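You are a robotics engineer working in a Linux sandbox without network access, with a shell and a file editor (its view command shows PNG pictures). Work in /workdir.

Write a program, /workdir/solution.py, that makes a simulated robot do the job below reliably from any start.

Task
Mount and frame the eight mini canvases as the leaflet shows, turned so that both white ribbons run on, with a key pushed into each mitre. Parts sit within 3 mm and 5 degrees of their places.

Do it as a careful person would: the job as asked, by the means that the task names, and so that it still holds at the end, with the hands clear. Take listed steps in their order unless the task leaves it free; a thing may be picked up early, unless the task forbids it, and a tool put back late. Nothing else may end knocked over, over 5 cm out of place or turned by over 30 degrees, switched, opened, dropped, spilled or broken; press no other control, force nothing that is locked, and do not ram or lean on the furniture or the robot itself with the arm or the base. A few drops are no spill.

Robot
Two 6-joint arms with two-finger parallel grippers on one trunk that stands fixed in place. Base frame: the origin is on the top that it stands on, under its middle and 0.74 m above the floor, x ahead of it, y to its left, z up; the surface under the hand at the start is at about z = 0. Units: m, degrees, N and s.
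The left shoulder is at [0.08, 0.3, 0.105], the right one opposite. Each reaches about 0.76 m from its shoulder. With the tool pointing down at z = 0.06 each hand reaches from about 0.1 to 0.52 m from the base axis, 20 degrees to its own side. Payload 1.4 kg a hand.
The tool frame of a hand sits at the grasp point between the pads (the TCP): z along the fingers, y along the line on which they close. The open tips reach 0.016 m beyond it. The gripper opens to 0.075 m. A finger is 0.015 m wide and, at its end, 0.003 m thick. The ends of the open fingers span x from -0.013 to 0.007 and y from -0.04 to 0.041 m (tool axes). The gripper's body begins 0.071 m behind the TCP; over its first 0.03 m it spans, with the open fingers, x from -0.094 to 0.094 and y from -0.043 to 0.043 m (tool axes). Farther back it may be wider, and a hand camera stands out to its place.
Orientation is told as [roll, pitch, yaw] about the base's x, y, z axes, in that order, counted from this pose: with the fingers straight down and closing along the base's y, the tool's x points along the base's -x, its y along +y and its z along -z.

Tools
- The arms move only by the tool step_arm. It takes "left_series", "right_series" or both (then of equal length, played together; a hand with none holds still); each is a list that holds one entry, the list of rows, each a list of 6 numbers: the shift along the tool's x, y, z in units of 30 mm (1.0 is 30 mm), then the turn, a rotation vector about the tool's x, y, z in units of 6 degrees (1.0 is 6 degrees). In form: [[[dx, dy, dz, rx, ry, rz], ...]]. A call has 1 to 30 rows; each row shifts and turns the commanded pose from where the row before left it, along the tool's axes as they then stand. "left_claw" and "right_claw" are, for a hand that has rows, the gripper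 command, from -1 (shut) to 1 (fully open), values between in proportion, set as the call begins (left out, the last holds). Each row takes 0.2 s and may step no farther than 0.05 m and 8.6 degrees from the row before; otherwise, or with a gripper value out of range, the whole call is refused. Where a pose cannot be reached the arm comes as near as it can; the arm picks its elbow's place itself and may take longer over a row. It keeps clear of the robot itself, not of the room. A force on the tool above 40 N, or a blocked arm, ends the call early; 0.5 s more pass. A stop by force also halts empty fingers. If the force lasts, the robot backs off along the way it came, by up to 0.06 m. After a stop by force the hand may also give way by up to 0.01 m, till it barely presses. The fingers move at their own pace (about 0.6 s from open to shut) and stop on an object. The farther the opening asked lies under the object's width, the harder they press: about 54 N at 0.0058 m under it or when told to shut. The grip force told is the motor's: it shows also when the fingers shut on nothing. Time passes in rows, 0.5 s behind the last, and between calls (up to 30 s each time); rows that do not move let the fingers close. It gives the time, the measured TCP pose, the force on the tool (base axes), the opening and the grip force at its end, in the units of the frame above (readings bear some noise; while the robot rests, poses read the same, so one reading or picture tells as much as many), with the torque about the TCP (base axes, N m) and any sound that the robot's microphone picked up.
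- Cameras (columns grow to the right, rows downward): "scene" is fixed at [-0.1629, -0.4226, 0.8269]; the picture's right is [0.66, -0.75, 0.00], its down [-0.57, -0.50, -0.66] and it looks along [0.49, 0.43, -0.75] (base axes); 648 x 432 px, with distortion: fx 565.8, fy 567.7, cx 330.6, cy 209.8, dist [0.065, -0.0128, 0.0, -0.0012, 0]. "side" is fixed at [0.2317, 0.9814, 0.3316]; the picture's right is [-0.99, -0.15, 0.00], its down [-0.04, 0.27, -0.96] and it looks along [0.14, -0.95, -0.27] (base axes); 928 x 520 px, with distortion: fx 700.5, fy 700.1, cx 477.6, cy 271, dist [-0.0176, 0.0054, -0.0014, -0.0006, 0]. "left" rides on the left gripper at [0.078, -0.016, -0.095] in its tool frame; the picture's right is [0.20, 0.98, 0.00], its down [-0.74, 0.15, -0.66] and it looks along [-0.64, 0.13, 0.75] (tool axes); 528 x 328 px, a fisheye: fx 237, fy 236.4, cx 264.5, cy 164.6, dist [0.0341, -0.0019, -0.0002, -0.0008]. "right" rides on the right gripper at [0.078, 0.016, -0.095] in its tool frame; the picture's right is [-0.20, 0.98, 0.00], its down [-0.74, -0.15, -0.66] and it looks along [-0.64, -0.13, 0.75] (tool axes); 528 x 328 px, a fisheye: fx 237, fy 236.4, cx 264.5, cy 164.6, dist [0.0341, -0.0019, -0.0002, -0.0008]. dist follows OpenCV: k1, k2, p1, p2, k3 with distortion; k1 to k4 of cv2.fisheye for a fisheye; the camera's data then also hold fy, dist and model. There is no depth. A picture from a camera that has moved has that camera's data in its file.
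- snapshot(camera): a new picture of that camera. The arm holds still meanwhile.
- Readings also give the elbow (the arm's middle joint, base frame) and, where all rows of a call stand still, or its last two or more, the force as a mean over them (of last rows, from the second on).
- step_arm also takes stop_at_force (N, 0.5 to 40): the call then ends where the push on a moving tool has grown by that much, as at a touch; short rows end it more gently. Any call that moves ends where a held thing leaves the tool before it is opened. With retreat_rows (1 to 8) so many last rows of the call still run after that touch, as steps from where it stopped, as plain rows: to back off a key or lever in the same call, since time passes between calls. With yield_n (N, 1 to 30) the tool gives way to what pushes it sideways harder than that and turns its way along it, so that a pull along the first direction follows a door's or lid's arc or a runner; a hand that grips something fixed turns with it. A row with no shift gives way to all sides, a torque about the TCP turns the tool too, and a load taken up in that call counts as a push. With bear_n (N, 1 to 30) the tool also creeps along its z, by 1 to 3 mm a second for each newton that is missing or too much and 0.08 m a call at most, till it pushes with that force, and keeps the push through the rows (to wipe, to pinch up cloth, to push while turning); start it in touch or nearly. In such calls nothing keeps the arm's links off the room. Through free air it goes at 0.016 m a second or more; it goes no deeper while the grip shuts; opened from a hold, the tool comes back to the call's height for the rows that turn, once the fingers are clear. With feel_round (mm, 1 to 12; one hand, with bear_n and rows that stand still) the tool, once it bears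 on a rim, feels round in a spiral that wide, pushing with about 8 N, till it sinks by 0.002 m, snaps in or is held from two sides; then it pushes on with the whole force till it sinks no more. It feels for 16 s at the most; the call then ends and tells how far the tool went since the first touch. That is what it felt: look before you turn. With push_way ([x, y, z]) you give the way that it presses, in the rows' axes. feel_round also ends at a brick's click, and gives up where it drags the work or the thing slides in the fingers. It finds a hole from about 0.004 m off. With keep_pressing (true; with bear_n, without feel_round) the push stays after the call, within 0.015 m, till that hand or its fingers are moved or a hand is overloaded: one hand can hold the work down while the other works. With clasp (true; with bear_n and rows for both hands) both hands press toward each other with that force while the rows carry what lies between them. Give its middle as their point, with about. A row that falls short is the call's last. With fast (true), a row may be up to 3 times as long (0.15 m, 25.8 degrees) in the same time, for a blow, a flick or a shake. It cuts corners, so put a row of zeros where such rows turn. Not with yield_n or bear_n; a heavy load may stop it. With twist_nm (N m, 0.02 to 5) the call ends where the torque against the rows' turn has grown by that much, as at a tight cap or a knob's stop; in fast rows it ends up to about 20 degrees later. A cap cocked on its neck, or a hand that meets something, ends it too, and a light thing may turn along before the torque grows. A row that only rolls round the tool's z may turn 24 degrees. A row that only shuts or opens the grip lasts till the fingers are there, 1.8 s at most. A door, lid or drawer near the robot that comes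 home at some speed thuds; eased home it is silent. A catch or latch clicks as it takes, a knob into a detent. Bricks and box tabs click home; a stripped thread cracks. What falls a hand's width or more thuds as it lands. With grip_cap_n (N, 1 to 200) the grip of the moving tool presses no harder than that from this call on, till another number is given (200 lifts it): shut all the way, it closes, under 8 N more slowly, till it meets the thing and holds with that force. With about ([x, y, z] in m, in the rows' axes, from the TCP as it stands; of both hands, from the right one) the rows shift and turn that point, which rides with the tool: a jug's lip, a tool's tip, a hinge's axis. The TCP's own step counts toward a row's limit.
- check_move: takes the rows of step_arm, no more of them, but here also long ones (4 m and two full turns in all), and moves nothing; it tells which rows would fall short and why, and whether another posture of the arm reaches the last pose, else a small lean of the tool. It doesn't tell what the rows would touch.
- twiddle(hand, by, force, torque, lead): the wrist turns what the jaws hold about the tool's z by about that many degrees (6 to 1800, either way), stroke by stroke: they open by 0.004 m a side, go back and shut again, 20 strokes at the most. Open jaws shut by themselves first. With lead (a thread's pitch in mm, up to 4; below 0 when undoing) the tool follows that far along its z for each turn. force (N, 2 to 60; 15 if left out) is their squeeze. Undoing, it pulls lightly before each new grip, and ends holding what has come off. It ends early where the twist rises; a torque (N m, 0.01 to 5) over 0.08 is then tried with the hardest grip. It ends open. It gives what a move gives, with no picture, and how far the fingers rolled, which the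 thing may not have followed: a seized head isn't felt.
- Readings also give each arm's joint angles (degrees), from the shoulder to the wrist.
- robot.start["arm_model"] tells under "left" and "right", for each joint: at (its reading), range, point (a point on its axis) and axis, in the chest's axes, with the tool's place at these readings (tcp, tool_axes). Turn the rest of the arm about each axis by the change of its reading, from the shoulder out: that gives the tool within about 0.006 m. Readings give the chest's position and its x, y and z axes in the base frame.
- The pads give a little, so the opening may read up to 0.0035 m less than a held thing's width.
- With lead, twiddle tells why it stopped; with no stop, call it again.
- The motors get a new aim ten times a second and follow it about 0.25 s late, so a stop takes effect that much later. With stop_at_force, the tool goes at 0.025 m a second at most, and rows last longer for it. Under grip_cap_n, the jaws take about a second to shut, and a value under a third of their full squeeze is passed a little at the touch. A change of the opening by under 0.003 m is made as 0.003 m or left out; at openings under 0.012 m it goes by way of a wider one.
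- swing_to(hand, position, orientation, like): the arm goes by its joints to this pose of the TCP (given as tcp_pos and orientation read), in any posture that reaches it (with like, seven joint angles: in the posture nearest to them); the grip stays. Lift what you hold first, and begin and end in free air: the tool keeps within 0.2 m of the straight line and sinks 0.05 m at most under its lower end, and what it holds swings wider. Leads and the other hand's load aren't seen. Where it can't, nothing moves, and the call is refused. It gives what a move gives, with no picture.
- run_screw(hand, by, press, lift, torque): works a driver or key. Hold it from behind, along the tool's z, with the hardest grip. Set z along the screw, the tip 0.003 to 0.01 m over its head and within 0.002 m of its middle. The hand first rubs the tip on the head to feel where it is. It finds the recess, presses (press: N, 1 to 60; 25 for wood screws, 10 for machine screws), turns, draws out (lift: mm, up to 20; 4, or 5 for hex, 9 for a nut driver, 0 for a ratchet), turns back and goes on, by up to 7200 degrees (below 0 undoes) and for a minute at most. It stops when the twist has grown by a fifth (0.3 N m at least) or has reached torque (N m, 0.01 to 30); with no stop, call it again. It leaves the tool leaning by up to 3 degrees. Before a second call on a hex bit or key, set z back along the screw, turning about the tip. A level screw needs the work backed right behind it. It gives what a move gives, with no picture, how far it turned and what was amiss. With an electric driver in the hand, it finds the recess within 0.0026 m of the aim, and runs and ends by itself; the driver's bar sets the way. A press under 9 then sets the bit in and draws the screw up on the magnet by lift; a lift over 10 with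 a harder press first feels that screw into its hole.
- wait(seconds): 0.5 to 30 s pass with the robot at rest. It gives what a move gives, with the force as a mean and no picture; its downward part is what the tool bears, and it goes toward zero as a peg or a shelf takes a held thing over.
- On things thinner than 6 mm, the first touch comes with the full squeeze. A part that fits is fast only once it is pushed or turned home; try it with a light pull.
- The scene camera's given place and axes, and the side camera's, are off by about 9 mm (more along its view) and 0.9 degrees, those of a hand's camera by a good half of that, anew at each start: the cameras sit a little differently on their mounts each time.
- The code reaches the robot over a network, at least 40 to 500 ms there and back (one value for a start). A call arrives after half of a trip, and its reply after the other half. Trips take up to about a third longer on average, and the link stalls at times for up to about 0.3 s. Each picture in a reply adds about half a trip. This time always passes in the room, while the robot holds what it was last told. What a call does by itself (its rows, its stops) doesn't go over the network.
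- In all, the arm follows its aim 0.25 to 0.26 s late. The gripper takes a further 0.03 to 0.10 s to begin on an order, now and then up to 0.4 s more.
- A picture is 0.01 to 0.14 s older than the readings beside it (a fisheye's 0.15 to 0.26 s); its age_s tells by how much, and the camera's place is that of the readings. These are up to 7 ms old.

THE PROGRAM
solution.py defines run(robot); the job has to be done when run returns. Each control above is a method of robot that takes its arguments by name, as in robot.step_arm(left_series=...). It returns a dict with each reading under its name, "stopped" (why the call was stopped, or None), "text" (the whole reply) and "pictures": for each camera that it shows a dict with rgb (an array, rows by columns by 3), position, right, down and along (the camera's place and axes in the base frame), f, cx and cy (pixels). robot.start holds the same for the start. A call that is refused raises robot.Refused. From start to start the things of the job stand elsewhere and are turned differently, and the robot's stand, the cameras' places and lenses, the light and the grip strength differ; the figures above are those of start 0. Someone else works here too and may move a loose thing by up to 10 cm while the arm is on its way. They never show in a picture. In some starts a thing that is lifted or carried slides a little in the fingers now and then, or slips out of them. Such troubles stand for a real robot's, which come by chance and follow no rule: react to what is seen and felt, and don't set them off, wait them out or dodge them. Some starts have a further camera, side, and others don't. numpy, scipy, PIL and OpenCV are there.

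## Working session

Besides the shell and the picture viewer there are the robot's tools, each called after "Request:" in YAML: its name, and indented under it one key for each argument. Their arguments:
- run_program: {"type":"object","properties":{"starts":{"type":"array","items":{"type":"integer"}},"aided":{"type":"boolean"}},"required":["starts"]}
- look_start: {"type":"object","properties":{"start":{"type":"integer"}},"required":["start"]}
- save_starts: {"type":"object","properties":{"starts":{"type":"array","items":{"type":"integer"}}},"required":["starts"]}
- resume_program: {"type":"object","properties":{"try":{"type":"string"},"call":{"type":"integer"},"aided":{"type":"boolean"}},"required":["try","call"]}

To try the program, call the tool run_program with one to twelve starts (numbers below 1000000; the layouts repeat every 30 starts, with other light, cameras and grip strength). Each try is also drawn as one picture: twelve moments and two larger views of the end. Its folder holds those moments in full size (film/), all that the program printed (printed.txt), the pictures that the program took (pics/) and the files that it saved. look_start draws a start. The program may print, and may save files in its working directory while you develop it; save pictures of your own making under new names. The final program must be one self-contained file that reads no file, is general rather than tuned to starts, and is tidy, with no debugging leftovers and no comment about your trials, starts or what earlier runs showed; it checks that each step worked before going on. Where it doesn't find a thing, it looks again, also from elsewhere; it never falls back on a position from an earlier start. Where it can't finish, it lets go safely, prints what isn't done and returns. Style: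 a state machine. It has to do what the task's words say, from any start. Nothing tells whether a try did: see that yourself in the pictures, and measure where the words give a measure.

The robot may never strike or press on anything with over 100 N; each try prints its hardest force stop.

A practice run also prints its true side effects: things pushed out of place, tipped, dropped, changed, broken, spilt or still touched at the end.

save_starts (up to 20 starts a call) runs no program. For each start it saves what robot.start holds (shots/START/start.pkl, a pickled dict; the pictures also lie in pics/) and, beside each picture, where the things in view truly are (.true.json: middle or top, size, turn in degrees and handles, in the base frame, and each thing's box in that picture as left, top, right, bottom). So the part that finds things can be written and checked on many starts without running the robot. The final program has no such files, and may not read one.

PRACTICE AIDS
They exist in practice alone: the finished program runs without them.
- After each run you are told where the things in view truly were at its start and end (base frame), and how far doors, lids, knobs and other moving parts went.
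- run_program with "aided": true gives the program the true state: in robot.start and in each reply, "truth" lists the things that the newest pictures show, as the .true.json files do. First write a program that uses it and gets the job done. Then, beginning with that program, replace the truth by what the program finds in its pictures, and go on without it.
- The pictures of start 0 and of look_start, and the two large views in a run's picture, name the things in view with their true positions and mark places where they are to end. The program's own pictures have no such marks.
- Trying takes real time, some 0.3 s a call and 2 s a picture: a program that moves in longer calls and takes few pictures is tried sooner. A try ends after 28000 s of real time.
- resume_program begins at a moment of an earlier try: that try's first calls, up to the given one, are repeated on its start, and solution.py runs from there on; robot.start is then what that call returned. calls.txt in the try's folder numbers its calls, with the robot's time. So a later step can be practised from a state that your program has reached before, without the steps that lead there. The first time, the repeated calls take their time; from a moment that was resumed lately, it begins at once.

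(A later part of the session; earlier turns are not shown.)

Request:
run_program:
  starts: [182,187,198,180,183,191,194,196,200,202,204,206]

```text
start 182: the program ran to its end; ended at 884 s after 548 calls; force stops 0; side effects: none; picture: runs/027_start182/film.png
truly, at the start (base frame, m): long frame bar middle [0.465, -0.125, 0.01], turned -90.0 degrees; long frame bar middle [0.517, -0.125, 0.01], turned 90.0 degrees; short frame bar middle [0.307, 0.079, 0.01], turned 1.0 degrees; short frame bar middle [0.444, -0.416, 0.01], turned -2.0 degrees; bow-tie key middle [0.288, 0.132, 0.009], turned -141.0 degrees; bow-tie key middle [0.315, -0.349, 0.009], turned -116.0 degrees; bow-tie key middle [0.34, 0.14, 0.009], turned -55.0 degrees; bow-tie key middle [0.464, -0.327, 0.009], turned -167.0 degrees; purple mini canvas middle [0.159, -0.337, 0.008], turned 36.0 degrees; blue mini canvas middle [0.416, 0.153, 0.008], turned 167.0 degrees; teal mini canvas middle [0.481, -0.509, 0.008], turned -58.0 degrees; green mini canvas middle [0.117, 0.132, 0.008], turned 12.0 degrees; pink mini canvas middle [0.63, 0.162, 0.008], turned -52.0 degrees; red mini canvas middle [0.228, -0.49, 0.008], turned -6.0 degrees; orange mini canvas middle [0.508, 0.235, 0.008], turned 139.0 degrees; yellow mini canvas middle [0.157, -0.214, 0.008], turned 24.0 degrees
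truly, at the end (base frame, m): long frame bar middle [0.237, -0.125, 0.024], turned 90.0 degrees; long frame bar middle [0.402, -0.125, 0.024], turned -90.0 degrees; short frame bar middle [0.319, 0.022, 0.024], turned 0.0 degrees; short frame bar middle [0.32, -0.273, 0.024], turned -180.0 degrees; bow-tie key middle [0.24, 0.019, 0.033], turned -135.0 degrees; bow-tie key middle [0.24, -0.27, 0.033], turned -45.0 degrees; bow-tie key middle [0.399, 0.02, 0.033], turned 135.0 degrees; bow-tie key middle [0.399, -0.269, 0.033], turned 45.0 degrees; purple mini canvas middle [0.352, -0.027, 0.03], turned -90.0 degrees; blue mini canvas middle [0.352, -0.092, 0.03], turned -91.0 degrees; teal mini canvas middle [0.352, -0.157, 0.03], turned -90.0 degrees; green mini canvas middle [0.352, -0.222, 0.03], turned -90.0 degrees; pink mini canvas middle [0.288, -0.028, 0.03], turned -90.0 degrees; red mini canvas middle [0.287, -0.092, 0.03], turned -90.0 degrees; orange mini canvas middle [0.287, -0.158, 0.03], turned -90.0 degrees; yellow mini canvas middle [0.287, -0.223, 0.03], turned -90.0 degrees
All canvases, bars and keys are in place.

start 187: the program ran to its end; ended at 1074 s after 587 calls; force stops 0; side effects: none; picture: runs/027_start187/film.png
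truly, at the start (base frame, m): long frame bar middle [0.474, -0.306, 0.01], turned -90.0 degrees; long frame bar middle [0.517, -0.325, 0.01], turned 90.0 degrees; short frame bar middle [0.159, -0.365, 0.01], turned 86.0 degrees; short frame bar middle [0.338, -0.546, 0.01], turned 3.0 degrees; bow-tie key middle [0.508, -0.084, 0.009], turned 164.0 degrees; bow-tie key middle [0.095, -0.438, 0.009], turned -78.0 degrees; bow-tie key middle [0.422, -0.109, 0.009], turned 24.0 degrees; bow-tie key middle [0.611, -0.619, 0.009], turned -56.0 degrees; purple mini canvas middle [0.483, -0.74, 0.008], turned -1.0 degrees; blue mini canvas middle [0.391, -0.031, 0.008], turned 34.0 degrees; teal mini canvas middle [0.495, -0.573, 0.008], turned 24.0 degrees; green mini canvas middle [0.125, -0.154, 0.008], turned 25.0 degrees; pink mini canvas middle [0.574, -0.05, 0.008], turned -117.0 degrees; red mini canvas middle [0.447, -0.657, 0.008], turned 28.0 degrees; orange mini canvas middle [0.258, -0.067, 0.008], turned 113.0 degrees; yellow mini canvas middle [0.177, -0.627, 0.008], turned -110.0 degrees
truly, at the end (base frame, m): long frame bar middle [0.238, -0.325, 0.024], turned 90.0 degrees; long frame bar middle [0.403, -0.325, 0.024], turned -90.0 degrees; short frame bar middle [0.32, -0.472, 0.024], turned -180.0 degrees; short frame bar middle [0.32, -0.177, 0.024], turned 0.0 degrees; bow-tie key middle [0.4, -0.469, 0.033], turned 45.0 degrees; bow-tie key middle [0.24, -0.18, 0.033], turned -135.0 degrees; bow-tie key middle [0.241, -0.469, 0.033], turned -45.0 degrees; bow-tie key middle [0.399, -0.18, 0.033], turned 135.0 degrees; purple mini canvas middle [0.353, -0.227, 0.03], turned -90.0 degrees; blue mini canvas middle [0.352, -0.292, 0.03], turned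 -90.0 degrees; teal mini canvas middle [0.353, -0.357, 0.03], turned -90.0 degrees; green mini canvas middle [0.353, -0.423, 0.03], turned -90.0 degrees; pink mini canvas middle [0.288, -0.228, 0.03], turned -90.0 degrees; red mini canvas middle [0.288, -0.293, 0.03], turned -90.0 degrees; orange mini canvas middle [0.288, -0.357, 0.03], turned -90.0 degrees; yellow mini canvas middle [0.287, -0.422, 0.03], turned -90.0 degrees
All canvases, bars and keys are in place.

start 198: the program ran to its end; ended at 979 s after 583 calls; force stops 0; side effects: none; picture: runs/027_start198/film.png
truly, at the start (base frame, m): long frame bar middle [0.47, -0.222, 0.01], turned -88.0 degrees; long frame bar middle [0.517, -0.225, 0.01], turned 90.0 degrees; short frame bar middle [0.333, -0.007, 0.01], turned -1.0 degrees; short frame bar middle [0.337, -0.434, 0.01], turned -180.0 degrees; bow-tie key middle [0.463, 0.083, 0.009], turned 31.0 degrees; bow-tie key middle [0.187, -0.289, 0.009], turned 158.0 degrees; bow-tie key middle [0.32, 0.044, 0.009], turned 142.0 degrees; bow-tie key middle [0.142, -0.31, 0.009], turned -57.0 degrees; purple mini canvas middle [0.377, -0.632, 0.008], turned -166.0 degrees; blue mini canvas middle [0.663, 0.109, 0.008], turned -139.0 degrees; teal mini canvas middle [0.506, -0.636, 0.008], turned -85.0 degrees; green mini canvas middle [0.129, -0.106, 0.008], turned -15.0 degrees; pink mini canvas middle [0.581, 0.056, 0.008], turned -107.0 degrees; red mini canvas middle [0.294, -0.61, 0.008], turned -140.0 degrees; orange mini canvas middle [0.135, -0.002, 0.008], turned -111.0 degrees; yellow mini canvas middle [0.198, -0.488, 0.008], turned 93.0 degrees
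truly, at the end (base frame, m): long frame bar middle [0.402, -0.225, 0.024], turned -90.0 degrees; long frame bar middle [0.237, -0.225, 0.024], turned 90.0 degrees; short frame bar middle [0.32, -0.078, 0.024], turned 0.0 degrees; short frame bar middle [0.32, -0.373, 0.024], turned -180.0 degrees; bow-tie key middle [0.24, -0.081, 0.033], turned 46.0 degrees; bow-tie key middle [0.24, -0.37, 0.033], turned 135.0 degrees; bow-tie key middle [0.4, -0.369, 0.033], turned 46.0 degrees; bow-tie key middle [0.399, -0.081, 0.033], turned -44.0 degrees; purple mini canvas middle [0.352, -0.128, 0.03], turned -90.0 degrees; blue mini canvas middle [0.352, -0.192, 0.03], turned -90.0 degrees; teal mini canvas middle [0.353, -0.257, 0.03], turned -89.0 degrees; green mini canvas middle [0.352, -0.322, 0.03], turned -90.0 degrees; pink mini canvas middle [0.288, -0.127, 0.03], turned -90.0 degrees; red mini canvas middle [0.287, -0.193, 0.03], turned -90.0 degrees; orange mini canvas middle [0.287, -0.258, 0.03], turned -90.0 degrees; yellow mini canvas middle [0.288, -0.323, 0.03], turned -90.0 degrees
All canvases, bars and keys are in place.

start 180: the program ran to its end; ended at 1105 s after 570 calls; force stops 0; side effects: none; picture: runs/027_start180/film.png
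truly, at the start (base frame, m): long frame bar middle [0.466, 0.063, 0.01], turned -87.0 degrees; long frame bar middle [0.517, 0.075, 0.01], turned 90.0 degrees; short frame bar middle [0.299, 0.274, 0.01], turned 179.0 degrees; short frame bar middle [0.347, -0.147, 0.01], turned 11.0 degrees; bow-tie key middle [0.135, 0.239, 0.009], turned 74.0 degrees; bow-tie key middle [0.315, -0.219, 0.009], turned 162.0 degrees; bow-tie key middle [0.341, 0.359, 0.009], turned -68.0 degrees; bow-tie key middle [0.389, -0.239, 0.009], turned -100.0 degrees; purple mini canvas middle [0.103, -0.103, 0.008], turned -1.0 degrees; blue mini canvas middle [0.509, 0.438, 0.008], turned 137.0 degrees; teal mini canvas middle [0.501, -0.318, 0.008], turned 8.0 degrees; green mini canvas middle [0.106, 0.154, 0.008], turned -177.0 degrees; pink mini canvas middle [0.418, 0.377, 0.008], turned 86.0 degrees; red mini canvas middle [0.14, -0.215, 0.008], turned -164.0 degrees; orange mini canvas middle [0.262, 0.376, 0.008], turned 166.0 degrees; knurled nut middle [0.405, 0.448, 0.02], turned -90.0 degrees
truly, at the end (base frame, m): long frame bar middle [0.403, 0.075, 0.024], turned -90.0 degrees; long frame bar middle [0.237, 0.075, 0.024], turned 90.0 degrees; short frame bar middle [0.32, -0.073, 0.024], turned -180.0 degrees; short frame bar middle [0.321, 0.223, 0.024], turned 0.0 degrees; bow-tie key middle [0.4, 0.22, 0.033], turned -45.0 degrees; bow-tie key middle [0.24, -0.07, 0.033], turned 134.0 degrees; bow-tie key middle [0.241, 0.219, 0.033], turned -135.0 degrees; bow-tie key middle [0.399, -0.069, 0.033], turned 45.0 degrees; purple mini canvas middle [0.353, 0.173, 0.03], turned -90.0 degrees; blue mini canvas middle [0.352, 0.108, 0.03], turned -90.0 degrees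; teal mini canvas middle [0.352, 0.043, 0.03], turned -90.0 degrees; green mini canvas middle [0.353, -0.022, 0.03], turned -90.0 degrees; pink mini canvas middle [0.287, 0.173, 0.03], turned -90.0 degrees; red mini canvas middle [0.287, 0.107, 0.03], turned -90.0 degrees; orange mini canvas middle [0.287, 0.043, 0.03], turned -90.0 degrees; yellow mini canvas middle [0.287, -0.023, 0.03], turned -90.0 degrees
All canvases, bars and keys are in place.

start 183: the program ran to its end; ended at 2370 s after 1623 calls; force stops 0; side effects: none; picture: runs/027_start183/film.png
truly, at the start (base frame, m): long frame bar middle [0.465, 0.175, 0.01], turned -90.0 degrees; long frame bar middle [0.509, 0.161, 0.01], turned 90.0 degrees; short frame bar middle [0.341, 0.38, 0.01], turned -3.0 degrees; short frame bar middle [0.154, 0.185, 0.01], turned -95.0 degrees; bow-tie key middle [0.576, 0.416, 0.009], turned -74.0 degrees; bow-tie key middle [0.415, -0.129, 0.009], turned -9.0 degrees; bow-tie key middle [0.527, 0.445, 0.009], turned -17.0 degrees; bow-tie key middle [0.454, -0.199, 0.009], turned 96.0 degrees; purple mini canvas middle [0.345, -0.076, 0.008], turned 117.0 degrees; blue mini canvas middle [0.653, 0.403, 0.008], turned -133.0 degrees; teal mini canvas middle [0.488, -0.084, 0.008], turned 173.0 degrees; green mini canvas middle [0.131, 0.441, 0.008], turned -59.0 degrees; pink mini canvas middle [0.366, 0.453, 0.008], turned 114.0 degrees; red mini canvas middle [0.114, 0.021, 0.008], turned -106.0 degrees; orange mini canvas middle [0.263, 0.451, 0.008], turned -111.0 degrees; yellow mini canvas middle [0.34, -0.186, 0.008], turned 168.0 degrees
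truly, at the end (base frame, m): long frame bar middle [0.144, 0.49, 0.01], turned -3.0 degrees; long frame bar middle [0.133, -0.006, 0.01], turned 124.0 degrees; short frame bar middle [0.341, 0.38, 0.01], turned -3.0 degrees; short frame bar middle [0.154, 0.185, 0.01], turned -95.0 degrees; bow-tie key middle [0.576, 0.416, 0.009], turned -74.0 degrees; bow-tie key middle [0.415, -0.129, 0.009], turned -9.0 degrees; bow-tie key middle [0.527, 0.445, 0.009], turned -17.0 degrees; bow-tie key middle [0.454, -0.199, 0.009], turned 96.0 degrees; purple mini canvas middle [0.353, 0.335, 0.024], turned -93.0 degrees; blue mini canvas middle [0.353, 0.273, 0.03], turned -90.0 degrees; teal mini canvas middle [0.353, 0.208, 0.03], turned -90.0 degrees; green mini canvas middle [0.352, 0.142, 0.03], turned -90.0 degrees; pink mini canvas middle [0.287, 0.335, 0.024], turned -90.0 degrees; red mini canvas middle [0.288, 0.273, 0.03], turned -90.0 degrees; orange mini canvas middle [0.288, 0.208, 0.03], turned -90.0 degrees; yellow mini canvas middle [0.288, 0.143, 0.03], turned -90.0 degrees
Not done: long bar, long bar, short bar, short bar, key, key, key, key

start 191: the program ran to its end; ended at 686 s after 480 calls; force stops 0; side effects: none; picture: runs/027_start191/film.png
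truly, at the start (base frame, m): long frame bar middle [0.476, -0.292, 0.01], turned -90.0 degrees; long frame bar middle [0.517, -0.325, 0.01], turned 90.0 degrees; short frame bar middle [0.316, -0.108, 0.01], turned -6.0 degrees; short frame bar middle [0.339, -0.614, 0.01], turned 0.0 degrees; bow-tie key middle [0.154, -0.306, 0.009], turned 33.0 degrees; bow-tie key middle [0.464, -0.601, 0.009], turned 176.0 degrees; bow-tie key middle [0.581, -0.058, 0.009], turned 157.0 degrees; bow-tie key middle [0.466, -0.503, 0.009], turned -169.0 degrees; purple mini canvas middle [0.164, -0.712, 0.008], turned -143.0 degrees; blue mini canvas middle [0.193, -0.022, 0.008], turned 13.0 degrees; teal mini canvas middle [0.537, -0.636, 0.008], turned -13.0 degrees; green mini canvas middle [0.133, -0.164, 0.008], turned -24.0 degrees; pink mini canvas middle [0.497, -0.021, 0.008], turned -64.0 degrees; red mini canvas middle [0.281, -0.686, 0.008], turned -166.0 degrees; orange mini canvas middle [0.277, -0.023, 0.008], turned -102.0 degrees; yellow mini canvas middle [0.066, -0.504, 0.008], turned -171.0 degrees
truly, at the end (base frame, m): long frame bar middle [0.402, -0.325, 0.024], turned -90.0 degrees; long frame bar middle [0.237, -0.325, 0.024], turned 90.0 degrees; short frame bar middle [0.32, -0.178, 0.024], turned 0.0 degrees; short frame bar middle [0.32, -0.473, 0.024], turned -180.0 degrees; bow-tie key middle [0.24, -0.469, 0.033], turned 135.0 degrees; bow-tie key middle [0.24, -0.18, 0.033], turned 45.0 degrees; bow-tie key middle [0.399, -0.181, 0.033], turned -44.0 degrees; bow-tie key middle [0.399, -0.47, 0.033], turned -135.0 degrees; purple mini canvas middle [0.352, -0.228, 0.03], turned -90.0 degrees; blue mini canvas middle [0.352, -0.292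, 0.03], turned -90.0 degrees; teal mini canvas middle [0.353, -0.357, 0.03], turned -90.0 degrees; green mini canvas middle [0.353, -0.423, 0.03], turned -90.0 degrees; pink mini canvas middle [0.287, -0.228, 0.03], turned -90.0 degrees; red mini canvas middle [0.287, -0.292, 0.03], turned -90.0 degrees; orange mini canvas middle [0.287, -0.357, 0.03], turned -90.0 degrees; yellow mini canvas middle [0.287, -0.422, 0.03], turned -90.0 degrees
All canvases, bars and keys are in place.

start 194: the program ran to its end; ended at 866 s after 524 calls; force stops 0; side effects: none; picture: runs/027_start194/film.png
truly, at the start (base frame, m): long frame bar middle [0.472, -0.038, 0.01], turned -90.0 degrees; long frame bar middle [0.518, -0.025, 0.01], turned 89.0 degrees; short frame bar middle [0.125, 0.108, 0.01], turned 87.0 degrees; short frame bar middle [0.233, -0.244, 0.01], turned -177.0 degrees; bow-tie key middle [0.461, 0.311, 0.009], turned 128.0 degrees; bow-tie key middle [0.087, -0.072, 0.009], turned 36.0 degrees; bow-tie key middle [0.346, 0.269, 0.009], turned 104.0 degrees; bow-tie key middle [0.545, -0.29, 0.009], turned -36.0 degrees; purple mini canvas middle [0.38, -0.305, 0.008], turned 46.0 degrees; blue mini canvas middle [0.42, 0.231, 0.008], turned 144.0 degrees; teal mini canvas middle [0.522, -0.442, 0.008], turned -10.0 degrees; green mini canvas middle [0.212, 0.262, 0.008], turned -88.0 degrees; pink mini canvas middle [0.501, 0.376, 0.008], turned -9.0 degrees; red mini canvas middle [0.48, -0.309, 0.008], turned 59.0 degrees; orange mini canvas middle [0.151, -0.048, 0.008], turned -61.0 degrees; yellow mini canvas middle [0.201, -0.356, 0.008], turned -140.0 degrees
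truly, at the end (base frame, m): long frame bar middle [0.402, -0.025, 0.024], turned -90.0 degrees; long frame bar middle [0.237, -0.025, 0.024], turned 90.0 degrees; short frame bar middle [0.32, 0.123, 0.024], turned 0.0 degrees; short frame bar middle [0.32, -0.172, 0.024], turned -180.0 degrees; bow-tie key middle [0.399, 0.12, 0.033], turned -45.0 degrees; bow-tie key middle [0.4, -0.169, 0.033], turned -135.0 degrees; bow-tie key middle [0.24, 0.12, 0.033], turned 45.0 degrees; bow-tie key middle [0.241, -0.169, 0.033], turned -45.0 degrees; purple mini canvas middle [0.353, 0.073, 0.03], turned -90.0 degrees; blue mini canvas middle [0.352, 0.008, 0.03], turned -90.0 degrees; teal mini canvas middle [0.352, -0.058, 0.03], turned -90.0 degrees; green mini canvas middle [0.352, -0.123, 0.03], turned -90.0 degrees; pink mini canvas middle [0.287, 0.073, 0.03], turned -90.0 degrees; red mini canvas middle [0.287, 0.007, 0.03], turned -90.0 degrees; orange mini canvas middle [0.288, -0.058, 0.03], turned -90.0 degrees; yellow mini canvas middle [0.287, -0.122, 0.03], turned -90.0 degrees
All canvases, bars and keys are in place.

start 196: the program ran to its end; ended at 1003 s after 679 calls; force stops 0; side effects: none; picture: runs/027_start196/film.png
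truly, at the start (base frame, m): long frame bar middle [0.467, 0.086, 0.01], turned -93.0 degrees; long frame bar middle [0.518, 0.074, 0.01], turned 90.0 degrees; short frame bar middle [0.356, 0.299, 0.01], turned -4.0 degrees; short frame bar middle [0.356, -0.156, 0.01], turned -174.0 degrees; bow-tie key middle [0.525, 0.383, 0.009], turned 97.0 degrees; bow-tie key middle [0.307, -0.269, 0.009], turned -164.0 degrees; bow-tie key middle [0.607, 0.45, 0.009], turned -6.0 degrees; bow-tie key middle [0.369, -0.244, 0.009], turned -101.0 degrees; purple mini canvas middle [0.173, -0.309, 0.008], turned 20.0 degrees; blue mini canvas middle [0.402, 0.364, 0.008], turned -92.0 degrees; teal mini canvas middle [0.441, -0.316, 0.008], turned -91.0 degrees; green mini canvas middle [0.17, 0.374, 0.008], turned 74.0 degrees; pink mini canvas middle [0.619, 0.349, 0.008], turned 134.0 degrees; red mini canvas middle [0.064, -0.113, 0.008], turned 39.0 degrees; orange mini canvas middle [0.272, 0.363, 0.008], turned -173.0 degrees; yellow mini canvas middle [0.196, -0.212, 0.008], turned 166.0 degrees
truly, at the end (base frame, m): long frame bar middle [0.237, 0.075, 0.024], turned 90.0 degrees; long frame bar middle [0.402, 0.075, 0.024], turned -90.0 degrees; short frame bar middle [0.32, 0.223, 0.024], turned 0.0 degrees; short frame bar middle [0.32, -0.073, 0.024], turned 180.0 degrees; bow-tie key middle [0.399, 0.219, 0.033], turned 134.0 degrees; bow-tie key middle [0.24, -0.069, 0.033], turned -46.0 degrees; bow-tie key middle [0.24, 0.22, 0.033], turned 45.0 degrees; bow-tie key middle [0.399, -0.07, 0.033], turned 45.0 degrees; purple mini canvas middle [0.353, 0.173, 0.03], turned -90.0 degrees; blue mini canvas middle [0.352, 0.108, 0.03], turned -90.0 degrees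; teal mini canvas middle [0.352, 0.042, 0.03], turned -90.0 degrees; green mini canvas middle [0.352, -0.022, 0.03], turned -90.0 degrees; pink mini canvas middle [0.288, 0.172, 0.03], turned -90.0 degrees; red mini canvas middle [0.288, 0.107, 0.03], turned -90.0 degrees; orange mini canvas middle [0.287, 0.042, 0.03], turned -90.0 degrees; yellow mini canvas middle [0.287, -0.023, 0.03], turned -90.0 degrees
All canvases, bars and keys are in place.

start 200: the program ran to its end; ended at 770 s after 516 calls; force stops 0; side effects: none; picture: runs/027_start200/film.png
truly, at the start (base frame, m): long frame bar middle [0.46, 0.164, 0.01], turned -90.0 degrees; long frame bar middle [0.517, 0.175, 0.01], turned 90.0 degrees; short frame bar middle [0.303, 0.38, 0.01], turned 2.0 degrees; short frame bar middle [0.331, -0.083, 0.01], turned 171.0 degrees; bow-tie key middle [0.472, -0.055, 0.009], turned -108.0 degrees; bow-tie key middle [0.501, 0.428, 0.009], turned 59.0 degrees; bow-tie key middle [0.558, -0.11, 0.009], turned -128.0 degrees; purple mini canvas middle [0.128, -0.006, 0.008], turned 35.0 degrees; blue mini canvas middle [0.431, 0.448, 0.008], turned 171.0 degrees; teal mini canvas middle [0.36, -0.168, 0.008], turned 23.0 degrees; green mini canvas middle [0.163, 0.46, 0.008], turned 84.0 degrees; pink mini canvas middle [0.651, 0.44, 0.008], turned 0.0 degrees; red mini canvas middle [0.29, -0.262, 0.008], turned 11.0 degrees; orange mini canvas middle [0.239, 0.441, 0.008], turned -1.0 degrees; yellow mini canvas middle [0.211, -0.185, 0.008], turned 58.0 degrees; frame backboard middle [0.32, 0.175, 0.019], turned -90.0 degrees
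truly, at the end (base frame, m): long frame bar middle [0.402, 0.174, 0.024], turned -90.0 degrees; long frame bar middle [0.237, 0.175, 0.024], turned 90.0 degrees; short frame bar middle [0.32, 0.322, 0.024], turned 0.0 degrees; short frame bar middle [0.319, 0.028, 0.024], turned 180.0 degrees; bow-tie key middle [0.24, 0.32, 0.033], turned 45.0 degrees; bow-tie key middle [0.399, 0.03, 0.033], turned -135.0 degrees; bow-tie key middle [0.24, 0.031, 0.033], turned 135.0 degrees; bow-tie key middle [0.399, 0.319, 0.033], turned -44.0 degrees; purple mini canvas middle [0.353, 0.273, 0.03], turned -90.0 degrees; blue mini canvas middle [0.352, 0.207, 0.03], turned -90.0 degrees; teal mini canvas middle [0.352, 0.143, 0.03], turned -90.0 degrees; green mini canvas middle [0.352, 0.077, 0.03], turned -90.0 degrees; pink mini canvas middle [0.287, 0.272, 0.03], turned -90.0 degrees; red mini canvas middle [0.287, 0.207, 0.03], turned -90.0 degrees; orange mini canvas middle [0.287, 0.143, 0.03], turned -90.0 degrees; yellow mini canvas middle [0.287, 0.078, 0.03], turned -90.0 degrees
All canvases, bars and keys are in place.

start 202: the program ran to its end; ended at 899 s after 479 calls; force stops 0; side effects: none; picture: runs/027_start202/film.png
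truly, at the start (base frame, m): long frame bar middle [0.463, -0.119, 0.01], turned -91.0 degrees; long frame bar middle [0.514, -0.101, 0.01], turned 90.0 degrees; short frame bar middle [0.204, 0.083, 0.01], turned 176.0 degrees; short frame bar middle [0.27, -0.427, 0.01], turned -64.0 degrees; bow-tie key middle [0.57, 0.144, 0.009], turned -71.0 degrees; bow-tie key middle [0.351, -0.327, 0.009], turned 9.0 degrees; bow-tie key middle [0.498, 0.11, 0.009], turned 92.0 degrees; bow-tie key middle [0.435, -0.364, 0.009], turned 70.0 degrees; purple mini canvas middle [0.144, -0.368, 0.008], turned 4.0 degrees; blue mini canvas middle [0.384, 0.119, 0.008], turned -110.0 degrees; teal mini canvas middle [0.585, -0.453, 0.008], turned -141.0 degrees; green mini canvas middle [0.152, 0.166, 0.008], turned 26.0 degrees; pink mini canvas middle [0.524, 0.214, 0.008], turned 15.0 degrees; red mini canvas middle [0.493, -0.36, 0.008], turned -9.0 degrees; orange mini canvas middle [0.245, 0.166, 0.008], turned -134.0 degrees; yellow mini canvas middle [0.415, -0.463, 0.008], turned 128.0 degrees
truly, at the end (base frame, m): long frame bar middle [0.402, -0.124, 0.024], turned -90.0 degrees; long frame bar middle [0.237, -0.125, 0.024], turned 90.0 degrees; short frame bar middle [0.32, -0.272, 0.024], turned -180.0 degrees; short frame bar middle [0.32, 0.023, 0.024], turned 0.0 degrees; bow-tie key middle [0.399, -0.268, 0.033], turned -135.0 degrees; bow-tie key middle [0.24, -0.269, 0.033], turned -45.0 degrees; bow-tie key middle [0.399, 0.02, 0.033], turned 135.0 degrees; bow-tie key middle [0.24, 0.02, 0.033], turned 45.0 degrees; purple mini canvas middle [0.352, -0.027, 0.03], turned -90.0 degrees; blue mini canvas middle [0.353, -0.092, 0.03], turned -90.0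 degrees; teal mini canvas middle [0.353, -0.157, 0.03], turned -90.0 degrees; green mini canvas middle [0.352, -0.222, 0.03], turned -90.0 degrees; pink mini canvas middle [0.287, -0.027, 0.03], turned -90.0 degrees; red mini canvas middle [0.287, -0.092, 0.03], turned -90.0 degrees; orange mini canvas middle [0.288, -0.157, 0.03], turned -90.0 degrees; yellow mini canvas middle [0.288, -0.222, 0.03], turned -90.0 degrees
All canvases, bars and keys are in place.

start 204: the program ran to its end; ended at 994 s after 573 calls; force stops 0; side effects: none; picture: runs/027_start204/film.png
truly, at the start (base frame, m): long frame bar middle [0.472, 0.193, 0.01], turned -89.0 degrees; long frame bar middle [0.517, 0.175, 0.01], turned 90.0 degrees; short frame bar middle [0.316, 0.384, 0.01], turned 4.0 degrees; short frame bar middle [0.325, -0.064, 0.01], turned 177.0 degrees; bow-tie key middle [0.484, 0.393, 0.009], turned -165.0 degrees; bow-tie key middle [0.047, 0.126, 0.009], turned 102.0 degrees; bow-tie key middle [0.518, 0.44, 0.009], turned -64.0 degrees; bow-tie key middle [0.478, -0.033, 0.009], turned -51.0 degrees; purple mini canvas middle [0.298, -0.149, 0.008], turned 101.0 degrees; blue mini canvas middle [0.457, 0.461, 0.008], turned 153.0 degrees; teal mini canvas middle [0.476, -0.189, 0.008], turned 151.0 degrees; green mini canvas middle [0.144, 0.419, 0.008], turned -5.0 degrees; pink mini canvas middle [0.689, 0.476, 0.008], turned -151.0 degrees; red mini canvas middle [0.48, -0.095, 0.008], turned 157.0 degrees; orange mini canvas middle [0.367, 0.471, 0.008], turned -26.0 degrees; yellow mini canvas middle [0.171, -0.102, 0.008], turned -45.0 degrees
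truly, at the end (base frame, m): long frame bar middle [0.237, 0.175, 0.024], turned 90.0 degrees; long frame bar middle [0.402, 0.175, 0.024], turned -90.0 degrees; short frame bar middle [0.32, 0.323, 0.024], turned 0.0 degrees; short frame bar middle [0.32, 0.027, 0.024], turned -180.0 degrees; bow-tie key middle [0.24, 0.32, 0.033], turned 45.0 degrees; bow-tie key middle [0.24, 0.031, 0.033], turned 135.0 degrees; bow-tie key middle [0.399, 0.031, 0.033], turned -134.0 degrees; bow-tie key middle [0.399, 0.32, 0.033], turned 135.0 degrees; purple mini canvas middle [0.353, 0.273, 0.03], turned -90.0 degrees; blue mini canvas middle [0.353, 0.208, 0.03], turned -89.0 degrees; teal mini canvas middle [0.352, 0.143, 0.03], turned -89.0 degrees; green mini canvas middle [0.353, 0.077, 0.03], turned -90.0 degrees; pink mini canvas middle [0.288, 0.272, 0.03], turned -90.0 degrees; red mini canvas middle [0.288, 0.208, 0.03], turned -90.0 degrees; orange mini canvas middle [0.287, 0.143, 0.03], turned -90.0 degrees; yellow mini canvas middle [0.287, 0.078, 0.03], turned -90.0 degrees
All canvases, bars and keys are in place.

start 206: the program ran to its end; ended at 965 s after 533 calls; force stops 0; side effects: none; picture: runs/027_start206/film.png
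truly, at the start (base frame, m): long frame bar middle [0.472, -0.123, 0.01], turned -91.0 degrees; long frame bar middle [0.517, -0.125, 0.01], turned 90.0 degrees; short frame bar middle [0.146, 0.12, 0.01], turned 16.0 degrees; short frame bar middle [0.306, -0.347, 0.01], turned 167.0 degrees; bow-tie key middle [0.467, 0.212, 0.009], turned -37.0 degrees; bow-tie key middle [0.162, -0.227, 0.009], turned -42.0 degrees; bow-tie key middle [0.506, 0.118, 0.009], turned -99.0 degrees; bow-tie key middle [0.386, -0.427, 0.009], turned -11.0 degrees; purple mini canvas middle [0.147, -0.481, 0.008], turned 7.0 degrees; blue mini canvas middle [0.423, 0.146, 0.008], turned 107.0 degrees; teal mini canvas middle [0.435, -0.553, 0.008], turned 150.0 degrees; green mini canvas middle [0.534, 0.227, 0.008], turned 8.0 degrees; pink mini canvas middle [0.341, 0.109, 0.008], turned 84.0 degrees; red mini canvas middle [0.45, -0.38, 0.008], turned 171.0 degrees; orange mini canvas middle [0.09, -0.051, 0.008], turned -22.0 degrees; yellow mini canvas middle [0.127, -0.167, 0.008], turned 18.0 degrees
truly, at the end (base frame, m): long frame bar middle [0.402, -0.125, 0.024], turned -90.0 degrees; long frame bar middle [0.237, -0.125, 0.024], turned 90.0 degrees; short frame bar middle [0.32, 0.023, 0.024], turned 0.0 degrees; short frame bar middle [0.32, -0.272, 0.024], turned -180.0 degrees; bow-tie key middle [0.399, 0.021, 0.033], turned 135.0 degrees; bow-tie key middle [0.399, -0.269, 0.033], turned 45.0 degrees; bow-tie key middle [0.24, 0.02, 0.033], turned -135.0 degrees; bow-tie key middle [0.24, -0.269, 0.033], turned -45.0 degrees; purple mini canvas middle [0.352, -0.028, 0.03], turned -90.0 degrees; blue mini canvas middle [0.352, -0.092, 0.03], turned -90.0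 degrees; teal mini canvas middle [0.352, -0.157, 0.03], turned -90.0 degrees; green mini canvas middle [0.352, -0.222, 0.03], turned -90.0 degrees; pink mini canvas middle [0.287, -0.027, 0.03], turned -90.0 degrees; red mini canvas middle [0.287, -0.092, 0.03], turned -90.0 degrees; orange mini canvas middle [0.288, -0.157, 0.03], turned -90.0 degrees; yellow mini canvas middle [0.287, -0.222, 0.03], turned -90.0 degrees
All canvases, bars and keys are in place.
```

```bash
cd /workdir && head -40 runs/027_start183/out.txt | cut -c1-200; grep -E "!!|LOST|examine ->|mitres|descend -> search|grip -> choose|approach -> choose" runs/027_*/out.txt | grep -v start183 | cut -c1-200
```

```text
[4 10s] wake -> find_board  
[10 25s] find_board -> calibrate (0.346 0.234 0.000 y-5 t0) 
[12 31s]    found yellow canvas (0.343 -0.183 -0.000 y167 t0) 
[12 31s]    found purple canvas (0.350 -0.073 0.000 y116 t0) 
[15 40s]    found long bar (0.473 0.176 0.000 y89 t0) 
[15 40s]    mitres long bar -21
[15 40s] calibrate -> search  
[17 44s]    found green canvas (0.142 0.447 -0.000 y-59 t0) 
[17 44s] search -> search missing blue,teal,pink,red ,oran,long,shor,shor,key,key,key,key 
[19 48s]    found short bar (0.161 0.188 0.001 y-96 t0) 
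[19 48s]    found red canvas (0.120 0.025 0.000 y-106 t0) 
[19 48s] search -> search missing blue,teal,pink,oran,long,shor,key,key,key,key 
[21 54s]    found orange canvas (0.272 0.454 0.000 y-111 t0) 
[21 54s]    found pink canvas (0.375 0.455 0.000 y114 t0) 
[21 54s] search -> search missing blue,teal,long,shor,key,key,key,key 
[23 57s] search -> search missing blue,teal,long,shor,key,key,key,key 
[25 63s]    found key (0.535 0.446 -0.000 y-17 t0) 
[25 63s]    found teal canvas (0.493 -0.084 -0.001 y173 t0) 
[25 63s] search -> search missing blue,long,shor,key,key,key 
[27 70s]    found key (0.458 -0.198 0.000 y-84 t0) 
[27 70s]    found key (0.420 -0.128 -0.000 y-10 t0) 
[27 70s] search -> search missing blue,long,shor,key 
[30 84s] search -> search missing blue,long,shor,key 
[34 99s] search -> search missing blue,long,shor,key 
[36 102s] search -> search missing blue,long,shor,key 
[38 110s] search -> search missing blue,long,shor,key 
[40 114s]    found long bar (0.516 0.160 -0.001 y90 t0) 
[40 114s] search -> search missing blue,shor,key 
[42 120s] search -> search missing blue,shor,key 
[44 124s] search -> search missing blue,shor,key 
[46 128s] search -> search missing blue,shor,key 
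[46 128s] choose -> approach orange canvas (0.272 0.454 0.000 y-112 t0) left cost 0.00 pitch 0 seat (0.294 0.210 0.022 y-90 t0) sb0 
[49 132s]    LOST pink canvas False
[49 132s]    found pink canvas (0.461 0.429 0.000 y113 t0) 
[49 132s] approach -> descend [ -3.37  -0.86 -49.05   0.35  -0.00  -0.57] 
[51 135s] descend -> grip [ 2.93  0.61 -1.56  0.30 -0.04  0.29] 
[52 137s] grip -> lift 0.0494 
[54 140s] lift -> bring  
[56 143s] bring -> aim orange canvas (0.294 0.210 0.064 y-91 t0) left cost 0.00 pitch 1 seat (0.294 0.210 0.022 y-90 t0) sb0 
[63 150s] aim -> ease_in [-0.35 -0.45  4.98 -1.04  0.58  0.42] m0 n1 [-0.8  1.5  1.2] 
runs/027_start180/out.txt:[401 818s]    mitres long bar -10
runs/027_start182/out.txt:[129 238s]    mitres long bar -6
runs/027_start182/out.txt:[196 345s]    LOST purple canvas False
runs/027_start182/out.txt:[196 345s] approach -> choose [ 23.62  71.86 -35.98  -0.14  -0.22   0.01] 
runs/027_start182/out.txt:[199 349s]    LOST purple canvas False
runs/027_start187/out.txt:[45 131s]    mitres long bar -36
runs/027_start187/out.txt:[335 662s] approach -> choose [-28.41   8.45 -52.56   0.14   0.13   0.45] 
runs/027_start191/out.txt:[260 376s] approach -> choose [ -2.89   1.01 -52.61  -0.41   0.27   0.07] 
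runs/027_start196/out.txt:[50 125s]    LOST yellow canvas False
runs/027_start196/out.txt:[53 133s] descend -> search [  1.19 -39.59 -58.38  14.71  -0.49  -1.44] 
runs/027_start196/out.txt:[67 165s] !! search Interrupted something is in the way
runs/027_start196/out.txt:[182 336s] approach -> choose [  1.44 -20.77 -50.68   0.38   0.15  -0.19] 
runs/027_start196/out.txt:[248 442s]    mitres short bar -5
runs/027_start196/out.txt:[340 574s]    mitres long bar -13
runs/027_start196/out.txt:[638 950s]    LOST key False
runs/027_start198/out.txt:[186 309s] approach -> choose [ -2.27  -9.00 -48.28  -0.42   0.22  -0.68] 
runs/027_start198/out.txt:[189 312s]    LOST pink canvas False
runs/027_start198/out.txt:[254 443s] approach -> choose [ -7.94   0.90 -50.61   0.28  -0.28 -24.66] 
runs/027_start198/out.txt:[328 568s]    mitres short bar -5
runs/027_start198/out.txt:[370 694s] examine -> choose  
runs/027_start198/out.txt:[406 752s]    mitres long bar -5
runs/027_start198/out.txt:[538 918s]    mitres long bar -4
runs/027_start200/out.txt:[237 382s]    mitres long bar -4
runs/027_start202/out.txt:[172 363s]    mitres long bar -6
runs/027_start202/out.txt:[304 600s]    mitres long bar -9
runs/027_start204/out.txt:[193 344s]    mitres long bar -5
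runs/027_start204/out.txt:[241 430s]    LOST pink canvas False
runs/027_start204/out.txt:[242 434s] descend -> search  
runs/027_start204/out.txt:[249 450s] approach -> choose [-11.12   0.34 -56.32   0.22  -1.08  -0.21] 
runs/027_start204/out.txt:[257 469s] descend -> search [-14.39  -3.81 -41.15   0.60  -4.11   2.09] 
runs/027_start204/out.txt:[345 624s]    LOST key False
runs/027_start206/out.txt:[70 180s]    LOST short bar False
runs/027_start206/out.txt:[208 430s]    mitres short bar -6
runs/027_start206/out.txt:[430 793s] descend -> search [ -1.24   0.35 -56.05   1.15  -0.50   0.14] 
```

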